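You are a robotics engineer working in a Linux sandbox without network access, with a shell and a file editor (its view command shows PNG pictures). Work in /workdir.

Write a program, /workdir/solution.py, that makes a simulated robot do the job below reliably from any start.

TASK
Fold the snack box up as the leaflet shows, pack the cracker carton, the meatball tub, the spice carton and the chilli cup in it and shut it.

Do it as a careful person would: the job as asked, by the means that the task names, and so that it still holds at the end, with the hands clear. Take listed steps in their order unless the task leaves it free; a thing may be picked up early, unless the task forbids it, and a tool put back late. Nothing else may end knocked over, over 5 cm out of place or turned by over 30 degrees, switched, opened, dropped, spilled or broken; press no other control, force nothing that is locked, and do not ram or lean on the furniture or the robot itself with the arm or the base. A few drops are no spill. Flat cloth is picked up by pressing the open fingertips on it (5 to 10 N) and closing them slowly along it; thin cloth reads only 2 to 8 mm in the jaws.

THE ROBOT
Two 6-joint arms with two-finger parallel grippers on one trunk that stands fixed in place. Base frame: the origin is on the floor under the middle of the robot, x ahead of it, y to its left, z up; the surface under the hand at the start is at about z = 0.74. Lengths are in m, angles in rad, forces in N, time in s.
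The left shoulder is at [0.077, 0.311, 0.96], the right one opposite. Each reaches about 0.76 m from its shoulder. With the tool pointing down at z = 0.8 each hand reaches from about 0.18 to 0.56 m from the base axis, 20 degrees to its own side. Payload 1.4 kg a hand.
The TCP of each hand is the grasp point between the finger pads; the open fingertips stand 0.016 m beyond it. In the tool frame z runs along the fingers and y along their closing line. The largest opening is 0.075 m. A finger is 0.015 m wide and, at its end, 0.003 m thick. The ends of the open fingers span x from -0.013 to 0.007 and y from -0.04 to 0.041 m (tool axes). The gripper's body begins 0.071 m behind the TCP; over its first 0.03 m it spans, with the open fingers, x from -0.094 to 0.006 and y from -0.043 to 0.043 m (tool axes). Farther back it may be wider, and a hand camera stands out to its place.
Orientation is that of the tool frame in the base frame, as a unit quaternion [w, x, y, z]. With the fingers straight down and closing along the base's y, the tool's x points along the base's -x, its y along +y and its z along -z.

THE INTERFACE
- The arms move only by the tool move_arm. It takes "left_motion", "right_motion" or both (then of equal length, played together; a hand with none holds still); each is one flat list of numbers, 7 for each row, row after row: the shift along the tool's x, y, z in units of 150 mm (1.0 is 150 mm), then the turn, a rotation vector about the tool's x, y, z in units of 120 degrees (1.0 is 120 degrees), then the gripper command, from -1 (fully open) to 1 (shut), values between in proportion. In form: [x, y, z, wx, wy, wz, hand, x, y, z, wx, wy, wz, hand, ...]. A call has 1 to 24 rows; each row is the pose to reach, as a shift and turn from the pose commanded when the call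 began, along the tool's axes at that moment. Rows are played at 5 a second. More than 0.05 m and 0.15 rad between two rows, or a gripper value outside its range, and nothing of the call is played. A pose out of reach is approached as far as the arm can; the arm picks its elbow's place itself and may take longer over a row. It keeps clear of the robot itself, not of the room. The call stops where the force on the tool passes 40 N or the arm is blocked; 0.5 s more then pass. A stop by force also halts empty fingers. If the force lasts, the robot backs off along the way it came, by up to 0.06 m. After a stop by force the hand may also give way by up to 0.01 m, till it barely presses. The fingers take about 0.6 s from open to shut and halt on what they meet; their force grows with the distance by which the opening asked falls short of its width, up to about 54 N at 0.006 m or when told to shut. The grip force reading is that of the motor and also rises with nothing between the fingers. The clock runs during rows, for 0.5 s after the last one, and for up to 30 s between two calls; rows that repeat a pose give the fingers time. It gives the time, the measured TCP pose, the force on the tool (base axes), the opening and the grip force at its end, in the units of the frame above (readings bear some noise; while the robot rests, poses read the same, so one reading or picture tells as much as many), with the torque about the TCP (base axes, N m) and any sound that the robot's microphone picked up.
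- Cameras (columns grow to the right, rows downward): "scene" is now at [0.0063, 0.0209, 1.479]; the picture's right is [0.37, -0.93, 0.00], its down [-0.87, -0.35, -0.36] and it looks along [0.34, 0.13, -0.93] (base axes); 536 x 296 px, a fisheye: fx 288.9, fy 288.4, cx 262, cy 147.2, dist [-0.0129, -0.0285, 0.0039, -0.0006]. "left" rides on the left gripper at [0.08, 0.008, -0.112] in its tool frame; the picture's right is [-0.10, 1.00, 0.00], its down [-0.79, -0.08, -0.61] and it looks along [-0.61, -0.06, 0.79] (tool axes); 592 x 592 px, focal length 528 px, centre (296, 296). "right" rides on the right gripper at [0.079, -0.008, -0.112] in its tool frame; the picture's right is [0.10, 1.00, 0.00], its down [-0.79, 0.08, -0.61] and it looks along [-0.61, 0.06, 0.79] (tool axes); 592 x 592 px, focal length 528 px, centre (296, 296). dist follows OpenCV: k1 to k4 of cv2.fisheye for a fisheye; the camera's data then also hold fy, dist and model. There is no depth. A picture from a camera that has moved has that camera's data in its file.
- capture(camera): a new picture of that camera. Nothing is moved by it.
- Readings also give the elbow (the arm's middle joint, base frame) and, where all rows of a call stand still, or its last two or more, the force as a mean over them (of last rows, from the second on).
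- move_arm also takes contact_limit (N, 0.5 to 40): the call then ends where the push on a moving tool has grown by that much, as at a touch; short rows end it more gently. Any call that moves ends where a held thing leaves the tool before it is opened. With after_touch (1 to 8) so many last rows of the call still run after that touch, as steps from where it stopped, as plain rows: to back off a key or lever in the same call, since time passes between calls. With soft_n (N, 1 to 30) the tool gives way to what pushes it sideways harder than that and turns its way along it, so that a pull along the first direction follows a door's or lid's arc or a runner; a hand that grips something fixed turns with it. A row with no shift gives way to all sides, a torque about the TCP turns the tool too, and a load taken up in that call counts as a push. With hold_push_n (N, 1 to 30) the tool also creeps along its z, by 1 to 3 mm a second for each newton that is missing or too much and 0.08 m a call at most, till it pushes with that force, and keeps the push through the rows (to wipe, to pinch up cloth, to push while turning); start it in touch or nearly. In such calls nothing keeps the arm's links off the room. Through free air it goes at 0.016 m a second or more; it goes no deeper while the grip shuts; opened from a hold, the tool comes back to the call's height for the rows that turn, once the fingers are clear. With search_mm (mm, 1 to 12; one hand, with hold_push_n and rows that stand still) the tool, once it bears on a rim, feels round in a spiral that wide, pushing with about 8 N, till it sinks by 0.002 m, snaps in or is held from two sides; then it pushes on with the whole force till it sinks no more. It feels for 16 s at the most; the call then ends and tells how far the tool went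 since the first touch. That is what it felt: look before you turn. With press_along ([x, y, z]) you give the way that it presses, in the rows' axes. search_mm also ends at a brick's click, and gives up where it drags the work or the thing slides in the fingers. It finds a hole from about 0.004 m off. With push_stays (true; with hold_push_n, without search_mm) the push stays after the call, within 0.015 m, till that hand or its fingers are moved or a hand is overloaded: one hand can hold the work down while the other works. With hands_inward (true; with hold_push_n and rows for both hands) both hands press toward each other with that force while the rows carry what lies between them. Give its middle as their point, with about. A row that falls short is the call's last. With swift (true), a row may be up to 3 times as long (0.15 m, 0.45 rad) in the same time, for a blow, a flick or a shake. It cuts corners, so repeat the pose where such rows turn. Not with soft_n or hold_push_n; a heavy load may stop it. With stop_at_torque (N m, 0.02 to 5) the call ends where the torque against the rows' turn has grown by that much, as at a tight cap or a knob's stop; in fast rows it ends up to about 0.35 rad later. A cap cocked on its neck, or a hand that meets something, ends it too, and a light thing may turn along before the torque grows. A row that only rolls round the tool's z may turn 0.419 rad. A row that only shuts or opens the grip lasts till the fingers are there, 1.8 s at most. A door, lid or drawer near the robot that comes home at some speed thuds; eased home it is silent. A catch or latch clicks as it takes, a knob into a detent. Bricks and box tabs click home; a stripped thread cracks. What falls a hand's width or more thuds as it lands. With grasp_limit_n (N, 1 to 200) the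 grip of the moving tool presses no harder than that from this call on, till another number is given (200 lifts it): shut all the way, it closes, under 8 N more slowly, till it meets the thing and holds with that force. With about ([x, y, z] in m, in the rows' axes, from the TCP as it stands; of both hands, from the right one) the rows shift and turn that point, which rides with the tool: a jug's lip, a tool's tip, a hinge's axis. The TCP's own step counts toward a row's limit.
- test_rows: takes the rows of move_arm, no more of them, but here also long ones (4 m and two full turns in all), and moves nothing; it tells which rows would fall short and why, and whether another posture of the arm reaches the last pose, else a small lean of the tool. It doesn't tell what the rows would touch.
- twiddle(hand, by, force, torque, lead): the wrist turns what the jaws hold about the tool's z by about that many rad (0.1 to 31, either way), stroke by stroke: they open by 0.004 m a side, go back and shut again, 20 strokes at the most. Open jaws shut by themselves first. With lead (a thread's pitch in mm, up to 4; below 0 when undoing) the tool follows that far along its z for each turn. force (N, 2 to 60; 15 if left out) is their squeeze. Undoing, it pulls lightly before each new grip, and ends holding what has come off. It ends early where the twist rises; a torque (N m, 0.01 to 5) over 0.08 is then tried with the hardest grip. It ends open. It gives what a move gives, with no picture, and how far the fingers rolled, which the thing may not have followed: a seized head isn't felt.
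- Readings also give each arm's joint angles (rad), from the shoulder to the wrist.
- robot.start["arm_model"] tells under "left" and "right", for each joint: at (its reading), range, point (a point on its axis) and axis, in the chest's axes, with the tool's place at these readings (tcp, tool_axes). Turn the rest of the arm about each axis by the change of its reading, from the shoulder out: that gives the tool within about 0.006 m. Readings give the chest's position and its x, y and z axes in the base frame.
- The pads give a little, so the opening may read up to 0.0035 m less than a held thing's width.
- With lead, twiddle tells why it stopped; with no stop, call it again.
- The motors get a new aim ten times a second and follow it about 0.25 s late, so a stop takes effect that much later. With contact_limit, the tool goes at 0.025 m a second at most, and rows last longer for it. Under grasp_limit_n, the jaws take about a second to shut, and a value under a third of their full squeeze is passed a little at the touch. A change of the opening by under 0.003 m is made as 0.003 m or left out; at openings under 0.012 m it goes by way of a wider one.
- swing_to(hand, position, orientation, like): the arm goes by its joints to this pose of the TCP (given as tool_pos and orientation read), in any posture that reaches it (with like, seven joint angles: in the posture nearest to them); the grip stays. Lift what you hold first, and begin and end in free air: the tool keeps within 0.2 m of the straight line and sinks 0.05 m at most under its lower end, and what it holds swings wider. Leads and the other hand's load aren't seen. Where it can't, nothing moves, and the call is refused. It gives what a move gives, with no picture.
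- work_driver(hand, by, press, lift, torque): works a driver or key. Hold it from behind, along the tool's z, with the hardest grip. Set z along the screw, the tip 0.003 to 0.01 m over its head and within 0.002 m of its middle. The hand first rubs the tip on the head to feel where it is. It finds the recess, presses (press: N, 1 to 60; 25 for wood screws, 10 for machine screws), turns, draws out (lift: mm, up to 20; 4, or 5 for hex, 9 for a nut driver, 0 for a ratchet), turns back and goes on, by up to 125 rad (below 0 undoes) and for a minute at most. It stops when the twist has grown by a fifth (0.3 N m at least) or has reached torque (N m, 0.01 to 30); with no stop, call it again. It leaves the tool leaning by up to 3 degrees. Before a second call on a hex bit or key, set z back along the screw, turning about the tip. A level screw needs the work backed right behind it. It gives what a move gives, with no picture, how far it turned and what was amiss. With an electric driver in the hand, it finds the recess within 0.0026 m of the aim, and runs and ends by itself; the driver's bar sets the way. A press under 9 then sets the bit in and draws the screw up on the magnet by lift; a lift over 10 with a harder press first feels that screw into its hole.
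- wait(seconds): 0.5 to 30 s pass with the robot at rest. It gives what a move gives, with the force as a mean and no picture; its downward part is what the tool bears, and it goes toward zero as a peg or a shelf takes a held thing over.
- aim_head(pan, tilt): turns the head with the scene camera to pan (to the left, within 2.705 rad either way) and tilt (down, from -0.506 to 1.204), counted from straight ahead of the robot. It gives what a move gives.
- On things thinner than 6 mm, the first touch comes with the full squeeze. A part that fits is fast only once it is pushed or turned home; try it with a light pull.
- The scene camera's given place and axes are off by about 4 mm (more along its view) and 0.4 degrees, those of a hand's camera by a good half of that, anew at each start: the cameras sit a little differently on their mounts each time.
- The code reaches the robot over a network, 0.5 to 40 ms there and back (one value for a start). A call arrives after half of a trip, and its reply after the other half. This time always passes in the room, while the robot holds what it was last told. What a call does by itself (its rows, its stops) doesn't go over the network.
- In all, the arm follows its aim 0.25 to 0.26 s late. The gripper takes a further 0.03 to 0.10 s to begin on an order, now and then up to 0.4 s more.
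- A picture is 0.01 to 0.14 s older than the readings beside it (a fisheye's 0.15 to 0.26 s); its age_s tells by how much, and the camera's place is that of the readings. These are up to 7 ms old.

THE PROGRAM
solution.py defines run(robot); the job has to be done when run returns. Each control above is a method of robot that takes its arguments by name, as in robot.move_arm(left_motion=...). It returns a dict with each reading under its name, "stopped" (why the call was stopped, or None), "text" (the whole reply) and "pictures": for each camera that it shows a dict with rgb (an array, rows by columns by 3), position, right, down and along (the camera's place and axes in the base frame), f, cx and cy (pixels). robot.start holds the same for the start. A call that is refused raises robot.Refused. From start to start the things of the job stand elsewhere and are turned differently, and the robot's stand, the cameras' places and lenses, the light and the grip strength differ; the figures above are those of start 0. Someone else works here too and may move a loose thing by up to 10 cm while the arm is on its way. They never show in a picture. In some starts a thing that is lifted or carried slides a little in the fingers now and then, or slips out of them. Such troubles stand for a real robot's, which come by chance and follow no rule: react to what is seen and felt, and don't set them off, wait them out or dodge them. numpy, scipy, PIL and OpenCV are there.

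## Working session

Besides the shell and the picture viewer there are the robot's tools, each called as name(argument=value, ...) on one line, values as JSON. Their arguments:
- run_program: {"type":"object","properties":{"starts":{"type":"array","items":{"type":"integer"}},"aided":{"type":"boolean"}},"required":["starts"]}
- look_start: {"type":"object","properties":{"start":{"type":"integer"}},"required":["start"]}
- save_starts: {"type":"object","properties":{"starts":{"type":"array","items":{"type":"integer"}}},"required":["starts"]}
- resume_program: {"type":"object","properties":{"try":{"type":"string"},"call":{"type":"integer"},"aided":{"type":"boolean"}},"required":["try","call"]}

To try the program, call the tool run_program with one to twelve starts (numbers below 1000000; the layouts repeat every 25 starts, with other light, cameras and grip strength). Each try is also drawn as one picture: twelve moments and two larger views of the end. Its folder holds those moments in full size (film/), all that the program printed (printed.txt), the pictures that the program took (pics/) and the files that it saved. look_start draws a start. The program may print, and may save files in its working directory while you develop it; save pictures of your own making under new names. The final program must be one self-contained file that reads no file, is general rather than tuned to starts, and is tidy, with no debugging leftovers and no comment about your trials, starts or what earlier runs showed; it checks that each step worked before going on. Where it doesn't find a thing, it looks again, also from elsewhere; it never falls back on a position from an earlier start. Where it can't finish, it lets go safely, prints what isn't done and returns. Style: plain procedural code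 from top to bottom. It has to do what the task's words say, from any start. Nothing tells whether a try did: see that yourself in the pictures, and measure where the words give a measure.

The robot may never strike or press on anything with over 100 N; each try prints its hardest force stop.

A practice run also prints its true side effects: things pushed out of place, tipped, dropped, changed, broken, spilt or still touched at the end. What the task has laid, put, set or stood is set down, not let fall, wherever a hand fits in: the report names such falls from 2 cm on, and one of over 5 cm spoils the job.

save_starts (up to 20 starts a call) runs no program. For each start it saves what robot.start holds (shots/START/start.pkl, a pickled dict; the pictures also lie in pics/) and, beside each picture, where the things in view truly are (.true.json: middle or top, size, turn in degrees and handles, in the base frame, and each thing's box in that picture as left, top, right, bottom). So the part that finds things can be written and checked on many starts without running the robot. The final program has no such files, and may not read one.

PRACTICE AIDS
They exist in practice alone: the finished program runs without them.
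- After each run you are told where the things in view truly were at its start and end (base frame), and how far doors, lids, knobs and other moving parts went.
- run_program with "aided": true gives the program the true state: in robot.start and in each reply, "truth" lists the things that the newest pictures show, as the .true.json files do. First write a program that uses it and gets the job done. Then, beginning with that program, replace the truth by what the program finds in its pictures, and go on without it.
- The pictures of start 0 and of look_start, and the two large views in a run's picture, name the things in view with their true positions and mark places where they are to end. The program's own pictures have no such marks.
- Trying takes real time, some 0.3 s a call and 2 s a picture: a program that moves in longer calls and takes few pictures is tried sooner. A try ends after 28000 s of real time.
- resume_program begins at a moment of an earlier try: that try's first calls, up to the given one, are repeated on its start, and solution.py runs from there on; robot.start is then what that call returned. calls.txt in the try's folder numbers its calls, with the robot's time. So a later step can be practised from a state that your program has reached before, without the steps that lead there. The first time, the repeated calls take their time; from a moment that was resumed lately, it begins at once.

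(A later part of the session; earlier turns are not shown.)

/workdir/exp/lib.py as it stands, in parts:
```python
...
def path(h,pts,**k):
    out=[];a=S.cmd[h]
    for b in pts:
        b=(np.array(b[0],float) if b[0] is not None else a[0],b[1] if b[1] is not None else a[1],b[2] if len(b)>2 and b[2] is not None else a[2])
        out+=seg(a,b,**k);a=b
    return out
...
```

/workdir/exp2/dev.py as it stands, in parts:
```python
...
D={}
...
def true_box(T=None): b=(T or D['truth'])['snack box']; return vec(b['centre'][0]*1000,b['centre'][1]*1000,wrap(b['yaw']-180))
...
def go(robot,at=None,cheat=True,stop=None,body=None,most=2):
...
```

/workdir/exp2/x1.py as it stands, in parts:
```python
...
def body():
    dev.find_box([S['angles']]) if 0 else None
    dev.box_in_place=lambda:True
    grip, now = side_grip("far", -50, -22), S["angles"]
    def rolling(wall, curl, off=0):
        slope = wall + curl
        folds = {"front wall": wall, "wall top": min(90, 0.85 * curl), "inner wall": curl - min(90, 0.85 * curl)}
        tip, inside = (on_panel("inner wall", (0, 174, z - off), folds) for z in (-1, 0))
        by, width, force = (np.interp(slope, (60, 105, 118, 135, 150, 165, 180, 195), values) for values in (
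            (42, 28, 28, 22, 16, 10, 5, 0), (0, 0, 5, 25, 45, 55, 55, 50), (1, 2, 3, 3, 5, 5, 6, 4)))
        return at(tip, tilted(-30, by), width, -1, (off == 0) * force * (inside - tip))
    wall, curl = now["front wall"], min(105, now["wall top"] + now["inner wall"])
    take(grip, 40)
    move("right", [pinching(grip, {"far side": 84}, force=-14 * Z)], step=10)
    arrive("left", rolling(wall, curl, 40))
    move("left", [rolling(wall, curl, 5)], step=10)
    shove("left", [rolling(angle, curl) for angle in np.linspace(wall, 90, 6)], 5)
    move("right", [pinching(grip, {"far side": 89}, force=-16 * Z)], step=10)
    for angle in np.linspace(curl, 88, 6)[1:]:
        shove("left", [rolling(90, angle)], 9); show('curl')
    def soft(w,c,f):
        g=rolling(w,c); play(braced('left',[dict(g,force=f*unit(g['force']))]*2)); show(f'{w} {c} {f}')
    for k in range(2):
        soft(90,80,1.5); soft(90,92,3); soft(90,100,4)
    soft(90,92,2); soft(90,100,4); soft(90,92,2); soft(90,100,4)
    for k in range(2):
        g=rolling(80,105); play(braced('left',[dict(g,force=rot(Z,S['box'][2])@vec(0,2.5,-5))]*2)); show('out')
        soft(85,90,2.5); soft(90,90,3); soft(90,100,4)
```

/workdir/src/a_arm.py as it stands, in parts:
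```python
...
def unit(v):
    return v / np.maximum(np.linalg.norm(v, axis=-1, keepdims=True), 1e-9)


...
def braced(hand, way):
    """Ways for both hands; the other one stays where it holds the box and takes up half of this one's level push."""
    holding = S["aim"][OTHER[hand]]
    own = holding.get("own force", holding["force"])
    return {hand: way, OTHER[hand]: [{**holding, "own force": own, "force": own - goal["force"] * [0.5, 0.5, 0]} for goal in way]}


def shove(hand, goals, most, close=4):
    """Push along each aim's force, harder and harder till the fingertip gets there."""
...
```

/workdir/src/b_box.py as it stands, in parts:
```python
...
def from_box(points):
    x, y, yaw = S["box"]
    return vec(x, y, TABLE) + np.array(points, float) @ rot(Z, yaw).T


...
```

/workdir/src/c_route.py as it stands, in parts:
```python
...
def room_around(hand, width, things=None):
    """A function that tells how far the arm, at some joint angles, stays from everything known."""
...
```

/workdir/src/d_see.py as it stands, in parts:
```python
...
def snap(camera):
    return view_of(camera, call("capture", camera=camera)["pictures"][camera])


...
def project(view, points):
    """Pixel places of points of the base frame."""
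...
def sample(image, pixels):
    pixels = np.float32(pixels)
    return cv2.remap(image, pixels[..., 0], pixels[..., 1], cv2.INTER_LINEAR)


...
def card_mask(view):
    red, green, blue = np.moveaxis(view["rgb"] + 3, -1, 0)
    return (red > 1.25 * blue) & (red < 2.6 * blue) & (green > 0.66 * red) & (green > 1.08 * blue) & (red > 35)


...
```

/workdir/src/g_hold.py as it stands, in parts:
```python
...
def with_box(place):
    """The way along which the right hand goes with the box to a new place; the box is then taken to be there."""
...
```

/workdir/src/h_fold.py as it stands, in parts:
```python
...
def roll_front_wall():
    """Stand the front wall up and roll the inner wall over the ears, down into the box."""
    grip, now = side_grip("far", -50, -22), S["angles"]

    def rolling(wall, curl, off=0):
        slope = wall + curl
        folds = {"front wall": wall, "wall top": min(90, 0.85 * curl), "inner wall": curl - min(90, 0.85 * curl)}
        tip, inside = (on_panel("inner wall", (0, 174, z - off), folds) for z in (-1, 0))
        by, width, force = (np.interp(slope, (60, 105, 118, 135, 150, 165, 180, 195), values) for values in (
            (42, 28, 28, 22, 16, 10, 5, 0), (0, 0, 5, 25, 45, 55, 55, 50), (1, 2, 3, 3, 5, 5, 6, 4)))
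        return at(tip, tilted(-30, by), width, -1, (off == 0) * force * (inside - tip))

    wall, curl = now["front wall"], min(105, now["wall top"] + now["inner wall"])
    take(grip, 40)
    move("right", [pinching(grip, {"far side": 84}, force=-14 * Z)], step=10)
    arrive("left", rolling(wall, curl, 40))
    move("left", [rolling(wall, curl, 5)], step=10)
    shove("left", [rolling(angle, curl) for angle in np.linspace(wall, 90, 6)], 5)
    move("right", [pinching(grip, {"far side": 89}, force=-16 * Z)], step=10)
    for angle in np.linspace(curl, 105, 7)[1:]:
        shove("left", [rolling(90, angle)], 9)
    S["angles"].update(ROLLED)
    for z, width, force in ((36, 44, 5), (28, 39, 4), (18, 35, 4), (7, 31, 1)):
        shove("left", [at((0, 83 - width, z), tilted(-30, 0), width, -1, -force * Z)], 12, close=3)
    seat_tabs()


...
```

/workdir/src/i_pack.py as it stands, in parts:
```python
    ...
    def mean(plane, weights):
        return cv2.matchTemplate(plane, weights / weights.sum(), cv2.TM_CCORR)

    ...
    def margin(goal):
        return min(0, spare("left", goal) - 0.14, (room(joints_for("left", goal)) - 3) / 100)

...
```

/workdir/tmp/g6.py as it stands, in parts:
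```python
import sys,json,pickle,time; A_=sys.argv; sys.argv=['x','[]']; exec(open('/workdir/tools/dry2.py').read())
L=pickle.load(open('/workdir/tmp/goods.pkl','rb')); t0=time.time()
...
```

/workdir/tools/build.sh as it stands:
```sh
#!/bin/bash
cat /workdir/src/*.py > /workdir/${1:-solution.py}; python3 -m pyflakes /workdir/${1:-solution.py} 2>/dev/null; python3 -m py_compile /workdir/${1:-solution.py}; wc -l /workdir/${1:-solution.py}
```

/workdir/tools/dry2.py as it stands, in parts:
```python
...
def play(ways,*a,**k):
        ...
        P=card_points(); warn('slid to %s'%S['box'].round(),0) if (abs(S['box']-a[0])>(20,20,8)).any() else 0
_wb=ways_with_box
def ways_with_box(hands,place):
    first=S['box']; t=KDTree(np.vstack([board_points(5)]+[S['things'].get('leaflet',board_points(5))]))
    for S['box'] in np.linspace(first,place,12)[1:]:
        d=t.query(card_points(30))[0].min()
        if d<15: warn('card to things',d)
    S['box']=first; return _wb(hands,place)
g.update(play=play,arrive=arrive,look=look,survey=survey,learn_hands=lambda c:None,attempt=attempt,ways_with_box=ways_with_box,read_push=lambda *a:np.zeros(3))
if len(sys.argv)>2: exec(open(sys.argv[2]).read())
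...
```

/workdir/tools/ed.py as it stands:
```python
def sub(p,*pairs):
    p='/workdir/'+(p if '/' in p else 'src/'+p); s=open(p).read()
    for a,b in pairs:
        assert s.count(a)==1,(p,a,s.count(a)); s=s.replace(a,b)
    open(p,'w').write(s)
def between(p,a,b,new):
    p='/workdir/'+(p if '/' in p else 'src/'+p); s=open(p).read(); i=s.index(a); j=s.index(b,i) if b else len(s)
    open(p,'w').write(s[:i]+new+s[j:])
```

```bash
cd /workdir && cat src/e_look.py src/i_pack.py
```

```text
# ------------------------------------------------------------------ looking

USUAL_ERRORS = vec(*[0] * 7, 0.0005, 0.002, 0.009, 0.009, 0, *[0] * 12)
ERROR_SPREAD = vec(*[0.02] * 3, *[0.05] * 3, 1e-6, 0.002, 0.003, 0.012, 0.015, 0.01, *[12] * 3, *[0.012] * 3, *[2.5] * 3, *[0.004] * 3)
PARKED = {"left": aim([250, 500, 980], lean(225, 15, -90), OPEN), "right": aim([200, -600, 980], lean(115, 15, -90), OPEN)}


def park():
    for hand in HANDS:
        if np.linalg.norm(S["aim"][hand]["tip"] - PARKED[hand]["tip"]) > 5:
            swing(hand, PARKED[hand])


def outlooks(hand, targets, count, far, steep=0.64):
    """Aims in free air from which the hand's camera sees one of the targets steeply from above."""
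    chance, room, goals = np.random.default_rng(S.setdefault("looks", 0)), room_around(hand, OPEN), []
    offset, turn = S["mount"][hand]
    S["looks"] += 1
    for _ in range(4000):
        axes = lean(*chance.uniform([0, 0, 0], [360, 50, 360]))
        sight = axes @ turn @ unit(vec(0, -0.2, 1))
        goal = aim(chance.choice(targets) - chance.uniform(*far) * sight + axes @ (FINGER_END * Z - offset), axes, OPEN)
        if sight[2] < -steep and spare(hand, goal) > 0.2 and room(joints_for(hand, goal)) > 35:
            goals.append(goal)
            if len(goals) == count:
                break
    return goals


def telling_views(hand, goals, knobs, count, haste):
    """Those of the aims whose pictures together tell most about the knobs, in a short round."""
    news, q, known, chosen = [], joints_for(hand, S["aim"][hand]), np.eye(len(knobs)), []
    for goal in goals:
        view = {"camera": hand, "lens": S["lens"][hand], "q": joints_for(hand, goal), "nudge": np.zeros(6)}
        view["clear"] = clear_of_arms(view, (int(2 * view["lens"]["cy"]), int(2 * view["lens"]["cx"])))
        slopes = slopes_of(misfit_of(view, *card_edges(view)[:4]), knobs + own_knobs(view, LEEWAY))[1] / 3
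        shared, own = slopes[:-6], slopes[-6:]
        news.append((shared @ shared.T - shared @ own.T @ np.linalg.solve(own @ own.T + np.eye(6), own @ shared.T), view["q"], goal))
    for _ in range(min(count, len(news))):
        gains = [np.linalg.slogdet(known + told)[1] - haste * np.linalg.norm(place - q) for told, place, _ in news]
        chosen.append(news.pop(np.argmax(gains)))
        known = known + chosen[-1][0]
    while chosen:
        _, q, goal = chosen.pop(np.argmin([np.linalg.norm(place - q) for _, place, _ in chosen]))
        yield goal


def snap_from(hand, goal):
    """A view from this aim, or None where the arm doesn't get there."""
    if read_width(hand) < OPEN - 3:
        set_jaws(hand, OPEN)
    try:
        swing(hand, goal, rest=3)
    except Trouble:
        return None
    return snap(hand)


def support(views, among=None, afresh=True):
    """How many of these rim points the views show where they are expected, and how many they should show."""
    for view in views * afresh:
        match_card(view, 3)
    rims, found = (np.concatenate(part) for part in zip(*[view["support"] for view in views]))
    found = found if among is None else found[among[rims]]
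    return int(found.sum()), len(found)


def register(view):
    """Find by how much the camera of this view is off, the box's place being known. Tells whether that worked."""
    seeming, (place, axes) = search_box(view, S["box"][2] + np.arange(-8, 9, 2), 60)[0], camera_pose(view)
    turn = rot(Z, S["box"][2] - seeming[2])
    moved = turn @ (place - [*seeming[:2], 0]) + [*S["box"][:2], 0]
    view["nudge"][:] = *((moved - place) @ axes), *unspin(axes.T @ turn @ axes)
    adjust([view], [], (20, 14, 8, 5, 3), leeway=(15, 0.05))
    found, expected = support([view])
    return found > max(40, 0.7 * expected)


def calibrate(hand, count):
    """Learn where the hand truly is, and how its joints drag, from views of the flat blank."""
    errors, views, drags = S["errors"][hand], [], []
    knobs = [(errors, i, USUAL_ERRORS[i], ERROR_SPREAD[i]) for i in range(24)]
    for _ in range(3):
        for goal in telling_views(hand, outlooks(hand, card_points(), 70, (200, 330)), knobs, count - len(views), 0):
            view = snap_from(hand, goal)
            if view and register(view):
                views.append(view)
                drags.append((joints_at(hand, *S["sent"][hand]) - view["q"]) * S["sense"][hand])
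                adjust(views, knobs, (4,))
        if len(views) >= 0.8 * count:
            adjust(views, knobs, (3, 2))
            S["lag"][hand] = np.clip(np.median(drags, axis=0), 0, 3 * USUAL_LAG)
            return views
    raise Trouble("the " + hand + " hand's camera does not show the blank well enough")


def agreement(views):
    found, expected = support(views)
    return found - 0.5 * expected


def place_knobs():
    return [(S["box"], i, S["box"][i], spread) for i, spread in enumerate((15, 15, 8))]


def doubt(name, doubtful):
    if is_locked(name):
        return 0.3
    return 40 if name in doubtful else 1 if abs(S["angles"][name]) < 3 else 4


def angle_knobs(doubtful):
    return [(S["angles"], name, S["angles"][name], doubt(name, doubtful)) for name in CREASES]


def steady(doubtful):
    """The panels that can be trusted to stand as they are thought to."""
    loose = [*doubtful, "back wall"] if S["angles"]["back wall"] > 5 else doubtful
    return [name for name in PANELS if not any(name in family(other) for other in loose) or is_locked(name)]


def place_box(view, folds, others=()):
    """Find the box in the scene picture; it is folded in one of these ways or, less likely, in one of the others."""
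    was, covering, results = S["box"], [], []
    for S["angles"] in others:
        covering.append((search_box(view, was[2] + np.arange(-42, 43, 6), 200)[1], S["angles"]))
    for angles in [*folds, *[angles for _, angles in sorted(covering, key=lambda pair: -pair[0])[:4]]]:
        S["box"], S["angles"] = was, dict(angles)
        S["box"] = search_box(view, was[2] + np.arange(-45, 46, 3), 200)[0]
        view["nudge"][:] = 0
        adjust([view], place_knobs(), (16, 8, 4), steady(["back wall"] * bool(others)))
        if others:
            adjust([view], [(S["angles"], name, S["angles"][name], 8) for name in SHUT], (20, 12, 6), family("back wall"))
        results.append((agreement([view]) + 5 * (len(results) < len(folds)), S["box"], S["angles"]))
    _, S["box"], S["angles"] = max(results, key=lambda result: result[0])


def remember(view):
    """Keep in mind which of the box's edges the scene picture shows."""
    match_card(view, 3)
    rims, found = view["support"]
    S["seen"] = view["nudge"], np.isin(np.arange(len(RIM)), rims[found])


def find_box(folds, others=()):
    park()
    view = snap("scene")
    place_box(view, folds, others)
    remember(view)
    return view


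def choose(views, guesses, spread):
    """Take that of the guessed angles with which the box's edges agree best with the views."""
    usual, worth = dict(S["angles"]), []
    for guess in guesses:
        S["angles"].update(guess)
        worth.append(agreement(views) - 2 * (sum(guess[name] - usual[name] for name in guess) / spread)**2)
    S["angles"].update(guesses[np.argmax(worth)])


def scan(views, name, spread):
    """Try the angles round the supposed one; with the back wall's, also the slopes of the lid."""
    now, reach = S["angles"][name], min(4 * spread, 24 if name in ("back wall", "lid") else 200)
    angles = np.unique(np.clip(now + np.arange(-reach, reach + 1, {"back wall": 8, "lid": 2}.get(name, 4)), -90 if name == "flap" else -10, 165))
    if name == "back wall":
        choose(views, [{name: angle, "lid": S["angles"]["lid"] + now - angle + by} for angle in angles for by in range(-21, 22, 3)], spread)
    else:
        choose(views, [{name: angle} for angle in angles], spread)


def fit_box(views, doubtful):
    """Fit the box's place and angles to the views. Tells whether they bear the result out."""
    adjust(views, place_knobs(), (20, 12, 6), steady(doubtful))
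    for name in CREASES:
        found, expected = support(views, rims_of(family(name) if name in ("front wall", "lid") else [name]))
        if name in ROLLED:
            if name == "front wall" and not S["seated"] and (set(ROLLED) & set(doubtful) or found < 0.6 * (expected - 4)):
                loose = [(wall, 0) for wall in range(0, 64, 4)] + [(wall, curl) for wall in (45, 52) for curl in range(6, 124, 6)]
                choose(views, [ROLLED] + [{"front wall": wall, **curled(curl)} for wall, curl in loose], 150)
        elif name in doubtful:
            scan(views, name, 40)
        elif found < 0.7 * (expected - 4) and not is_locked(name):
            scan(views, name, 6)
    adjust(views, place_knobs() + angle_knobs(doubtful), (8, 6, 4, 3))
    seen = [support(views)] + [support(views, rims_of(family(name)) & RIM_CUT, False) for name in set(doubtful) - set(steady(doubtful))]
    return all(found > max(8, 0.6 * expected) for found, expected in seen[:1 if is_shut() else None])


def measure(views, doubtful, hands):
    """Add views from these hands, one after the other, till they tell how the box stands."""
    targets = [from_box(on_panel(name, [*np.mean(PANELS[name][3], axis=0), 1])) for name in ["base", *doubtful]]
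    for hand in hands:
        swaying = [{"lid": S["angles"]["lid"] + by} for by in (-15, 15) if "lid" not in steady(doubtful)]
        S["things"]["lid"] = np.vstack([card_points(changes) for changes in [{}, *swaying]])
        goals = outlooks(hand, targets, 24, (230, 380))
        more = [snap_from(hand, goal) for goal in telling_views(hand, goals, place_knobs() + angle_knobs(doubtful), 2, 0.7)]
        views += [view for view in more if view]
        park()
        del S["things"]["lid"]
        if any(more) and fit_box(views, doubtful):
            return
    raise Trouble("the pictures do not show how the box stands")


def lid_folds():
    """The box as it is thought to be, but with back wall and lid in all the ways in which they may stand."""
    return [{**S["angles"], "back wall": wall, "lid": lid} for wall in (0, 25, 48, 70, 87) for lid in (0, 20, 40, 57, 72, 94)
            if lid < 60 or wall > 60]


def look(doubtful=(), before=None):
    """Measure where the box stands and how it is folded; before holds the angles that it had before the last step."""
    folds = [S["angles"]] + [before] * bool(doubtful)
    if is_rolled() and "inner wall" in doubtful:
        folds.append({**S["angles"], "front wall": 50, **curled(100)})
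    view = find_box(folds, lid_folds() * ("lid" not in steady(doubtful)))
    if S["calibrated"]:
        measure([view], doubtful, ("right", "left", "right", "left"))
        remember(view)


# ------------------------------------------------------------------ seeing the goods

# name: length, width, height, the colour that it is printed with and its place in the box
GOODS = {"cracker carton": (66, 44, 24, (165, 50, 55), (-40, -33)), "meatball tub": (56, 56, 26, (55, 55, 55), (36, -37)),
         "spice carton": (52, 36, 22, (45, 125, 85), (40, 26)), "chilli cup": (44, 44, 24, (195, 95, 70), (-38, 29))}
CREAM = (200, 196, 185)


def is_round(name):
    return GOODS[name][0] == GOODS[name][1]


def likeness(name, yaw, step, blur):
    """A picture of a good's top on a dark ground, the part of it that is to be compared, and the top alone."""
    length, width, _, ink, _ = GOODS[name]
    half = int((np.hypot(length, width * (not is_round(name))) / 2 + 6) / step)
    grid = step * (np.moveaxis(np.mgrid[:4 * half + 2, :4 * half + 2, :1], 0, -1)[:, :, 0] / 2 - half - 0.25) @ rot(Z, yaw)
    u, v = 2 * abs(grid[..., 0]) / length, 2 * grid[..., 1] / width
    if is_round(name):
        beyond, writing = (np.hypot(u, v) - 1) * width / 2, np.hypot(u, v) < 0.64
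        inked = np.select([abs(np.hypot(u, v) - 0.815) < 0.04, np.hypot(u, v) < 0.5], [1, 0.22])
    else:
        beyond, writing = np.maximum((u - 1) * length, (abs(v) - 1) * width) / 2, (u < 0.55) & (abs(v - 0.32) < 0.25)
        inked = np.select([writing, (u < 0.9) & (abs(v - 0.32) < 0.42), (u < 0.7) & (abs(v + 0.5) < 0.13)], [0.5, 0, 0.7], 1)
    colours = np.where(beyond[..., None] < 0, CREAM + inked[..., None] * (vec(*ink) - CREAM), 70)
    return [cv2.resize(np.float32(image), None, fx=0.5, fy=0.5, interpolation=cv2.INTER_AREA)
            for image in (cv2.GaussianBlur(colours, (0, 0), 2 * blur / step), (beyond < 2 * blur) & ~writing, beyond < -blur)]


def match_good(view, name, middle, reach, floor, yaws):
    """The place (x, y, yaw) within reach of the middle at which the view looks most like a good on this floor, and how much."""
    top = vec(*middle[:2], TABLE + floor + GOODS[name][2])
    blur = max(1.15, 0.9 * np.linalg.norm(top - camera_pose(view)[0]) / view["lens"]["f"])
    step, results = 2 if view["camera"] == "scene" else 0.8, []
    count = int((reach + 46) / step)
    pixels = project(view, top + step * np.moveaxis(np.mgrid[-count:count + 1, -count:count + 1, :1], 0, -1)[:, :, 0])
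    image, clear = cv2.GaussianBlur(sample(view["rgb"], pixels) + 3, (0, 0), 1 / step), np.float32(sample(view["clear"], pixels))

    def pattern(rgb):
        return rgb[..., 2] / cv2.GaussianBlur(rgb[..., 1] + rgb[..., 2], (0, 0), 4 * blur / step) - 0.5

    def mean(plane, weights):
        return cv2.matchTemplate(plane, weights / weights.sum(), cv2.TM_CCORR)

    seen = pattern(image)
    for yaw in yaws[:1] if is_round(name) else yaws:
        colours, compared, alone = likeness(name, yaw, step, blur)
        wanted = pattern(colours) - np.average(pattern(colours), weights=compared)
        spreads = (mean(seen**2, compared) - mean(seen, compared)**2 + 3e-4) * np.average(wanted**2, weights=compared)
        score = cv2.matchTemplate(seen, wanted * compared, cv2.TM_CCORR) / compared.sum() / np.sqrt(spreads)
        tint = np.log([mean(image[..., i], alone) / np.average(colours[..., i], weights=alone) for i in range(3)])
        score -= np.maximum(0, np.ptp(tint, axis=0) - 0.15) + 2 * np.maximum(0, 0.85 - mean(clear, alone))
        cell = vec(*np.unravel_index(score.argmax(), score.shape))
        results.append((score.max(), *top[:2] + step * (cell + len(alone) // 2 - count), yaw))
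    return vec(*max(results)[1:]), max(results)[0]


def floor_at(place):
    if (abs(to_box(vec(*place[:2], TABLE))[:2]) < (BASE_X, BASE_Y)).all():
        return CARD
    return BOARD_TOP * (cv2.pointPolygonTest(S["board"], tuple(place[:2]), False) > 0)


def sight(view, name, near, reach):
    """The place of a good in a hand's view, or None where it is not within reach of this place."""
    place = match_good(view, name, near, reach, floor_at(near), range(0, 360, 10))[0]
    place, score = match_good(view, name, place, 12, floor_at(place), place[2] + np.arange(-7.5, 8, 1.5))
    return place if score > 0.57 else None


def find_goods():
    """See from the head roughly where the board and the goods are."""
    park()
    view = snap("scene")
    S["board"] = find_board(view)
    S["things"]["board"] = board_points(35)
    for name in GOODS:
        if not is_packed(name):
            S["goods"][name] = match_good(view, name, (500, 80), 400, BOARD_TOP, range(0, 360, 10))[0]


def places_to_search(name):
    yield S["goods"][name]
    find_goods()
    yield S["goods"][name]
    yield S["box"]
    yield from (S["board"] + S["board"].mean(0)) / 2
    yield from np.linspace(S["box"][:2], S["board"].mean(0), 4)[1:3]


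def locate(name):
    """Measure with the left hand's camera where a good is."""
    for near in places_to_search(name):
        here = read_joints("left")
        goals = outlooks("left", [vec(*near[:2], TABLE + 30)], 12, (190, 300), 0.8)
        for goal in sorted(goals, key=lambda goal: np.linalg.norm(joints_for("left", goal) - here))[:2]:
            view = snap_from("left", goal)
            place = view and sight(view, name, near, 100)
            if place is not None:
                S["goods"][name] = place
                return
        S["goods"][name] = vec(*S["board"].mean(0), 0)
    raise Trouble("the " + name + " is nowhere to be seen")


def good_points(name):
    """Points round a good's sides, in the base frame."""
    (length, width, height, _, _), place = GOODS[name], S["goods"][name]
    outline = CIRCLE if is_round(name) else np.clip(1.5 * np.vstack([CIRCLE, CIRCLE @ rot(Z, 15)]), -1, 1)
    outline = (outline * vec(length, width, 0) / 2) @ rot(Z, place[2]).T + vec(*place[:2], TABLE + floor_at(place))
    return np.vstack([outline + level * height * Z for level in (0.4, 1)])


def is_packed(name):
    """Whether the good stands in the box, clear of where the wings and the flap go in."""
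    points = to_box(good_points(name))[:, :2] if name in S["goods"] else np.inf
    return bool(np.all((points > vec(-81, -76)) & (points < vec(81, 60))))


# ------------------------------------------------------------------ packing

GRIP_HEIGHT = 9  # of the fingertips over a good's foot


def round_good(place, toward, by, width):
    """The aim that has the jaws round a good; the gripper leans toward a bearing with its camera underneath."""
    axes = lean(toward, by, -90)
    return aim(vec(*place[:2], TABLE + floor_at(place) + GRIP_HEIGHT + max(0, by - 30) / 2) + 4 * axes[:, 2] * [1, 1, 0], axes, width)


def carrying(pick, put):
    """The way from over the place where a good stands to over its place in the box."""
    inward = (shoulder("left") - pick["tip"]) * [1, 1, 0]
    lifted = moved(pick, 45 * Z)
    return [lifted, dict(lifted, tip=lifted["tip"] + unit(inward) * max(0, np.linalg.norm(inward) - 470)), moved(put, 68 * Z)]


def plan_transfer(name):
    """The aims that pick the good up and put it down with the same lean, and its width between the jaws."""
    (length, width, _, _, slot), place, plans = GOODS[name], S["goods"][name], []
    target, things = from_box([*slot, 0]), [S["things"]["leaflet"], board_points(BOARD_TOP + 3)]
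    things += [good_points(other) for other in GOODS if other != name]

    def margin(goal):
        return min(0, spare("left", goal) - 0.14, (room(joints_for("left", goal)) - 3) / 100)

    for span, turns in [(width, range(0, 360, 15))] if is_round(name) else [(width, (0, 180)), (length, (90, 270))]:
        room, hold_room = (room_around("left", min(OPEN, span + extra), things) for extra in (18, 8))
        for by in range(15, 50, 3):
            picks = [(margin(goal) - abs(wrap(place[2] + turn - bearing(shoulder("left") - goal["tip"]))) / 2e4, turn, goal)
                     for turn in turns for goal in [round_good(place, place[2] + turn, by, span)]]
            room, hold_room = hold_room, room
            puts = [(margin(goal) - abs(toward - 90) / 2e3 * (not is_round(name)) - abs(toward - 105) / 2e4, toward, goal)
                    for toward in range(90, 136 if is_round(name) else 103, 3) for goal in [round_good(target, S["box"][2] + toward, by, span)]]
            room, hold_room = hold_room, room
            (first, turn, pick), (second, toward, put) = (max(options, key=lambda option: option[0]) for options in (picks, puts))
            way = min(margin(goal) for goal in steps(moved(pick, 45 * Z), carrying(pick, put), 60, 20))
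            plans.append((first + second + way - by / 2e3 - 0.02 * (span > 60), pick, put, vec(*target[:2], S["box"][2] + toward - turn)))
    return max(plans, key=lambda plan: plan[0])[1:]


def set_down(goal):
    """Lower the held good to this aim and let go of it."""
    move("left", [moved(goal, 12 * Z)], step=12, persist=0)
    move("left", [moved(goal, -1.5 * Z, force=-0.7 * Z)], step=4, rest=1, persist=0)
    opened = dict(goal, tip=read_tip("left"), width=min(OPEN, goal["width"] + 8), squeeze=0)
    move("left", [opened], rest=2)
    move("left", [moved(opened, 20 * Z), moved(opened, 68 * Z)], step=14)


def transfer(name):
    """Take a good from where it was seen to its place in the box."""
    pick, put, packed = plan_transfer(name)
    span, place, closing = pick["width"], S["goods"][name], pick["axes"][:, 1]
    set_jaws("left", min(OPEN, span + 18))
    swing("left", moved(pick, 50 * Z, width=min(OPEN, span + 18)), rest=3)
    seen = sight(snap("left"), name, place, 20)
    if seen is None or np.linalg.norm((seen - place) * [1, 1, not is_round(name)]) > 10:
        raise Trouble("the " + name + " is not where it was")
    pick["tip"] += closing * (closing[:2] @ (seen - place)[:2])
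    move("left", [dict(pick, width=min(OPEN, span + 18))], step=10, rest=1)
    pick, put = (dict(goal, squeeze=span) for goal in (pick, put))
    move("left", [pick], rest=9, grasp_limit_n=7.5)
    if not -5 < read_width("left") - span < 3:
        raise Trouble("the jaws did not close on the " + name)
    move("left", carrying(pick, put), step=20, rest=2, persist=0)
    if read_width("left") < span - 6:
        raise Trouble("the " + name + " slipped out")
    if not box_in_place():
        move("left", carrying(pick, put)[1::-1], step=20, persist=0)
        set_down(pick)
        raise Trouble("the box is not where it was")
    set_down(put)
    S["goods"][name] = packed
```

```bash
cd /workdir && cat > tmp/e1.py <<'E'
import sys; sys.path.insert(0,'tools')
from ed import *
sub('h_fold.py',('''    for angle in np.linspace(curl, 105, 7)[1:]:
        shove("left", [rolling(90, angle)], 9)
''','''    for angle in np.linspace(curl, 88, 6)[1:]:
        shove("left", [rolling(90, angle)], 9)
    for angle, force in ((80, 1.5), (92, 3), (100, 4)) * (4 if curl < 40 else 7):
        play(braced("left", [dict(rolling(90, angle), force=force * unit(rolling(90, angle)["force"]))] * 2))
    shove("left", [rolling(90, 105)], 9)
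'''),('''    """Stand the front wall up and roll the inner wall over the ears, down into the box."""''',
'''    """Stand the front wall up and roll the inner wall down into the box; rocking it lets the ears slide in behind it."""'''))
sub('i_pack.py',('''    def margin(goal):
        return''','''    def margin(goal, room):
        return'''),
('''        room, hold_room = (room_around("left", min(OPEN, span + extra), things) for extra in (18, 8))
        for by in range(15, 50, 3):
            picks = [(margin(goal) -''','''        wide, narrow = (room_around("left", min(OPEN, span + extra), things) for extra in (18, 8))
        for by in range(15, 50, 3):
            picks = [(margin(goal, wide) -'''),
('''            room, hold_room = hold_room, room
            puts = [(margin(goal) -''','''            puts = [(margin(goal, narrow) -'''),
('''            room, hold_room = hold_room, room
            (first''','''            (first'''),
('way = min(margin(goal) for','way = min(margin(goal, wide) for'))
E
python3 tmp/e1.py && tools/build.sh tmp/sol.py
python3 - <<'E'
import re
s=open('/workdir/tools/dry2.py').read()
s=s.replace('_wb=ways_with_box\ndef ways_with_box(hands,place):','_wb=with_box\ndef with_box(place):').replace('return _wb(hands,place)','return _wb(place)').replace('ways_with_box=ways_with_box','with_box=with_box')
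open('/workdir/tools/dry2.py','w').write(s)
E
(time python3 tools/dry2.py "[0,5,8,15]") 2>&1 | tail -40
```

```text
1989 /workdir/tmp/sol.py
Traceback (most recent call last):
  File "/workdir/tools/dry2.py", line 67, in <module>
    try: run(R(st))
         ~~~^^^^^^^
  File "/workdir/src/k_job.py", line 162, in run
    to_do[stage]()
    ~~~~~~~~~~~~^^
  File "/workdir/src/k_job.py", line 88, in get_ready
    bring_to("near side")
    ~~~~~~~~^^^^^^^^^^^^^
  File "/workdir/src/k_job.py", line 51, in bring_to
    attempt([], carry if upright else slide, (low + high) / 2)
    ~~~~~~~^^^^^^^^^^^^^^^^^^^^^^^^^^^^^^^^^^^^^^^^^^^^^^^^^^^
  File "/workdir/tools/dry2.py", line 49, in attempt
    try: step(*a)
         ~~~~^^^^
  File "/workdir/src/g_hold.py", line 89, in slide
    work(with_box(place + 0.05 * (place - first)), close=4)
         ~~~~~~~~^^^^^^^^^^^^^^^^^^^^^^^^^^^^^^^^
  File "/workdir/tools/dry2.py", line 58, in with_box
    d=t.query(card_points(30))[0].min()
              ~~~~~~~~~~~^^^^
  File "/workdir/src/c_route.py", line 28, in card_points
    for name, (turn, shift) in panel_frames({**S["angles"], **(changes or {})}).items():
                                            ^^^^^^^^^^^^^^^^^^^^^^^^^^^^^^^^^^
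TypeError: 'int' object is not a mapping

real	0m0.798s
user	0m0.844s
sys	0m0.069s
```

```bash
cd /workdir && sed -i 's/card_points(30)/card_points()/' tools/dry2.py && (time python3 tools/dry2.py "range(25)") 2>&1 | tail -40; cat src/c_route.py
```

```text
The box is folded, packed and shut.
The box is folded, packed and shut.
The box is folded, packed and shut.
The box is folded, packed and shut.
The box is folded, packed and shut.
The box is folded, packed and shut.
The box is folded, packed and shut.
The box is folded, packed and shut.
The box is folded, packed and shut.
The box is folded, packed and shut.
The box is folded, packed and shut.
The box is folded, packed and shut.
The box is folded, packed and shut.
The box is folded, packed and shut.
The box is folded, packed and shut.
The box is folded, packed and shut.
The box is folded, packed and shut.
The box is folded, packed and shut.
The box is folded, packed and shut.
The box is folded, packed and shut.
The box is folded, packed and shut.
The box is folded, packed and shut.
The box is folded, packed and shut.
The box is folded, packed and shut.
The box is folded, packed and shut.
slide:89 | card to things | 0:13 1:1 2:7 3:14 4:13 5:6 6:14 9:2 12:14 13:12 14:1 22:6
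turn_front_ear:127>crease:85>take:102><lambda>:127>press:29 | left things | 0:2 1:1 8:5 15:-4 18:2 19:1 20:2 21:2 23:1
turn_front_ear:127>crease:85>take:102><lambda>:127>press:30 | left things | 0:2 1:1 8:5 15:-4 18:2 19:1 20:1 21:2 23:1
turn_front_ear:127>crease:90>let_go:68 | left things | 0:2 1:1 8:5 15:-4 18:2 19:1 20:1 21:2 23:1
raise_back_wall:229>take:100>swing:109 | right limit j6 | 0:1 1:1 2:1 3:1 4:1 5:1 6:1 7:1 8:1 9:1 10:1 11:1 12:1 13:1 14:1 15:1 16:1 17:1 18:1 19:1 20:1 21:1 22:1 23:1 24:1
lift_side:36 | right limit j4 | 2:-0 5:1 7:-0 8:1 10:1 13:2 14:-0 16:1 17:1 18:1 21:1 22:0 23:1 24:0
lift_side:37 | right limit j4 | 2:-0 5:1 7:0 8:0 10:0 13:1 14:0 15:2 16:1 17:1 18:1 21:1 22:0 23:1 24:0
lift_side:34 | right limit j4 | 5:1 8:1 10:1 16:2 17:2 18:1 21:1 23:2
raise_side:67 | right limit j4 | 5:1 8:1 10:1 16:1 17:2 18:1 21:1
carry:117 | card to things | 9:1
turn_front_ear:127>crease:90>let_go:72 | left things | 15:2

real	7m2.905s
user	7m0.574s
sys	0m0.312s


# ------------------------------------------------------------------ routes through free air

FINGER_BALLS = vec([0, 11, 6], [0, -5, 7], [-13, -5, 7], [-3, -28, 9], [-30, -28, 9],
                   [-5, -55, 12], [-30, -55, 12], [-58, -55, 12])  # tool x, z and radius
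HAND_BALLS = vec(*[[x, y, -88, 22] for x in (-12, -44, -76) for y in (-48, 0, 48)],
                 [-44, 0, -125, 38], [-44, 0, -165, 42], [40, 0, -115, 14], [82, 0, -115, 24])
BALL_GROUPS = [np.arange(*span) for span in ((0, 8), (8, 16), (16, 27), (27, 29), (29, 32), (31, 36), (35, 37))]
ROOM = 18  # that a route keeps from everything


def arm_balls(hand, q, width, true=False):
    """Middles and radii of balls that fill the fingers, the hand, its camera and the arm."""
    points, _, frames, tcp, axes = links(hand, q)
    if true:
        tcp, axes = true_pose(hand, q)
    x, z, radius = FINGER_BALLS.T
    local = np.vstack([np.c_[x, s * (width / 2 + radius - 4), z, radius] for s in (1, -1)] + [HAND_BALLS])
    arm = [points[4] + 58 * frames[3][0][:, 2], points[4], *np.linspace(points[3], points[2], 5), points[1]]
    return np.vstack([tcp + local[:, :3] @ axes.T, arm]), np.r_[local[:, 3], [45] * len(arm)]


def card_points(changes=None):
    """Points all over the box, as it stands or with some angles changed, in the base frame."""
    grid = np.mgrid[-140:141:10, -325:187:10].reshape(2, -1).T
    points = []
    for name, (turn, shift) in panel_frames({**S["angles"], **(changes or {})}).items():
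        outline = np.float32(PANELS[name][3])
        rim = np.linspace(outline, np.roll(outline, 1, 0), 16).reshape(-1, 2)
        flat = np.vstack([rim, grid[((grid > outline.min(0)) & (grid < outline.max(0) - 4)).all(1)]])
        points.append(np.c_[flat, np.ones(len(flat))] @ turn.T + shift)
    return from_box(np.vstack(points))


def off_trunk(middles):
    """How far points are from the trunk's plate and the arms' posts."""
    x, y, z = middles.T
    plate = np.linalg.norm(np.maximum(0, [x - 161, abs(y) - 467, 798 - z, z - 859]), axis=0)
    return np.minimum(plate, np.hypot(np.maximum(0, np.hypot(x - 67, abs(y) - 300) - 53), np.maximum(0, z - 978)))


def trunk_room(hand, q, width):
    middles, radii = arm_balls(hand, q, width)
    return (off_trunk(middles) - radii)[:-1].min()


def room_around(hand, width, things=None):
    """A function that tells how far the arm, at some joint angles, stays from everything known."""
    other = OTHER[hand]
    others, sizes = arm_balls(other, joints_for(other, S["aim"][other]), read_width(other))
    things = KDTree(np.vstack([*(things or S["things"].values()), card_points()]))

    def room(q):
        middles, radii = arm_balls(hand, q, width)
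        upper_arm, middles, radii = np.linspace(*middles[-2:], 8), middles[:-1], radii[:-1]
        arms = (np.linalg.norm(middles[:, None] - others, axis=2) - sizes).min(1) - 10
        own = np.linalg.norm(middles[:29, None] - upper_arm, axis=2).min(1) - 45 - radii[:29]
        return min(own.min(), (np.min([things.query(middles)[0], middles[:, 2] - TABLE, off_trunk(middles), arms], axis=0) - radii).min())

    return room


def joint_steps(first, last, size):
    count = 1 + int(np.linalg.norm((last - first) * vec(1.4, 1.4, 1.2, 1, 1, 1)) / size)
    return np.linspace(first, last, count + 1)[1:]


def route(hand, first, last, width):
    """Joint angles by way of which the arm gets from first to last without touching anything, or None."""
    room = room_around(hand, width)
    ends = [(q, room(q) - 2) for q in (first, last)]

    def free(a, b):
        return all(room(q) > min([ROOM] + [near + 25 * np.linalg.norm(q - end) for end, near in ends])
                   for q in joint_steps(a, b, 0.04)[::-1])

    def raised(q, by):
        tcp, axes = links(hand, q)[3:]
        return np.clip(joints_at(hand, tcp + by * unit(Z - axes[:, 2]), axes), JOINT_LOW + 0.1, JOINT_HIGH - 0.1)

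    if free(first, last):
        return [last]
    chance, trees = np.random.default_rng(0), ([[first]], [[last]])
    for attempt in range(600):
        tree, facing_tree = trees[attempt % 2], trees[1 - attempt % 2]
        chain = tree[0] if attempt < 6 else tree[chance.integers(len(tree))]
        q = raised(chain[-1], 50 * (1 + attempt // 2) if attempt < 6 else 30) + (attempt >= 6) * chance.normal(0, 0.22, 6)
        if (q > JOINT_LOW + 0.08).all() and (q < JOINT_HIGH - 0.08).all() and q[2] > 0.5 and free(chain[-1], q):
            tree.append(chain + [q])
            nearest = min(facing_tree, key=lambda c: np.linalg.norm(c[-1] - q))
            if free(q, nearest[-1]):
                return (chain + [q] + nearest[::-1])[::1 - 2 * (attempt % 2)][1:]
    return None


def swing(hand, goal, rest=0):
    """Go round everything to an aim in free air; the grip stays."""
    now, q = S["aim"][hand], joints_for(hand, S["aim"][hand])
    stations = route(hand, q, joints_for(hand, goal), read_width(hand))
    if stations is None:
        raise Trouble("no free way for the " + hand + " hand")
    way = []
    for first, last in zip([q] + stations, stations):
        for q in joint_steps(first, last, 0.14):
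            tcp, axes = true_pose(hand, q)
            way.append(aim(tcp + FINGER_END * axes[:, 2], axes, now["width"], squeeze=now["squeeze"]))
        way.append(way[-1])
    play({hand: way[:-1] + way[-1:] * rest})
```

```bash
cd /workdir && cat >> exp2/dev.py <<'E'
_bip=box_in_place
def box_in_place():
    log=[]; g=globals(); sup=g['support']
    def spy(*a): r=sup(*a); log.append(r); return r
    g['support']=spy
    try: ok=_bip()
    finally: g['support']=sup
    off=(S['box']-true_box()-S.get('gauge',0)) if D['truth'] else 0
    D['log'][-1]['bip']=(ok,log,off)
    if not ok: print('  bip',log,off,end=' ')
    return ok
_lcg=lid_covers_goods
def lid_covers_goods():
    view=snap('scene'); v=sample(np.float32(card_mask(view)), project(view, from_box(np.moveaxis(np.mgrid[-75:76:5, -65:66:5, 53:54], 0, -1)[:, :, 0]))).mean()
    print(D['n'],'cover %.3f'%v); return _lcg()
E
cat > solution.py <<'E'
import sys; sys.path.insert(0,'/workdir/exp2')
import dev
def run(robot): dev.go(robot,most=9)
E
rm -rf /workdir/src_104; cp -r src src_104
```

```text
(no output)
```

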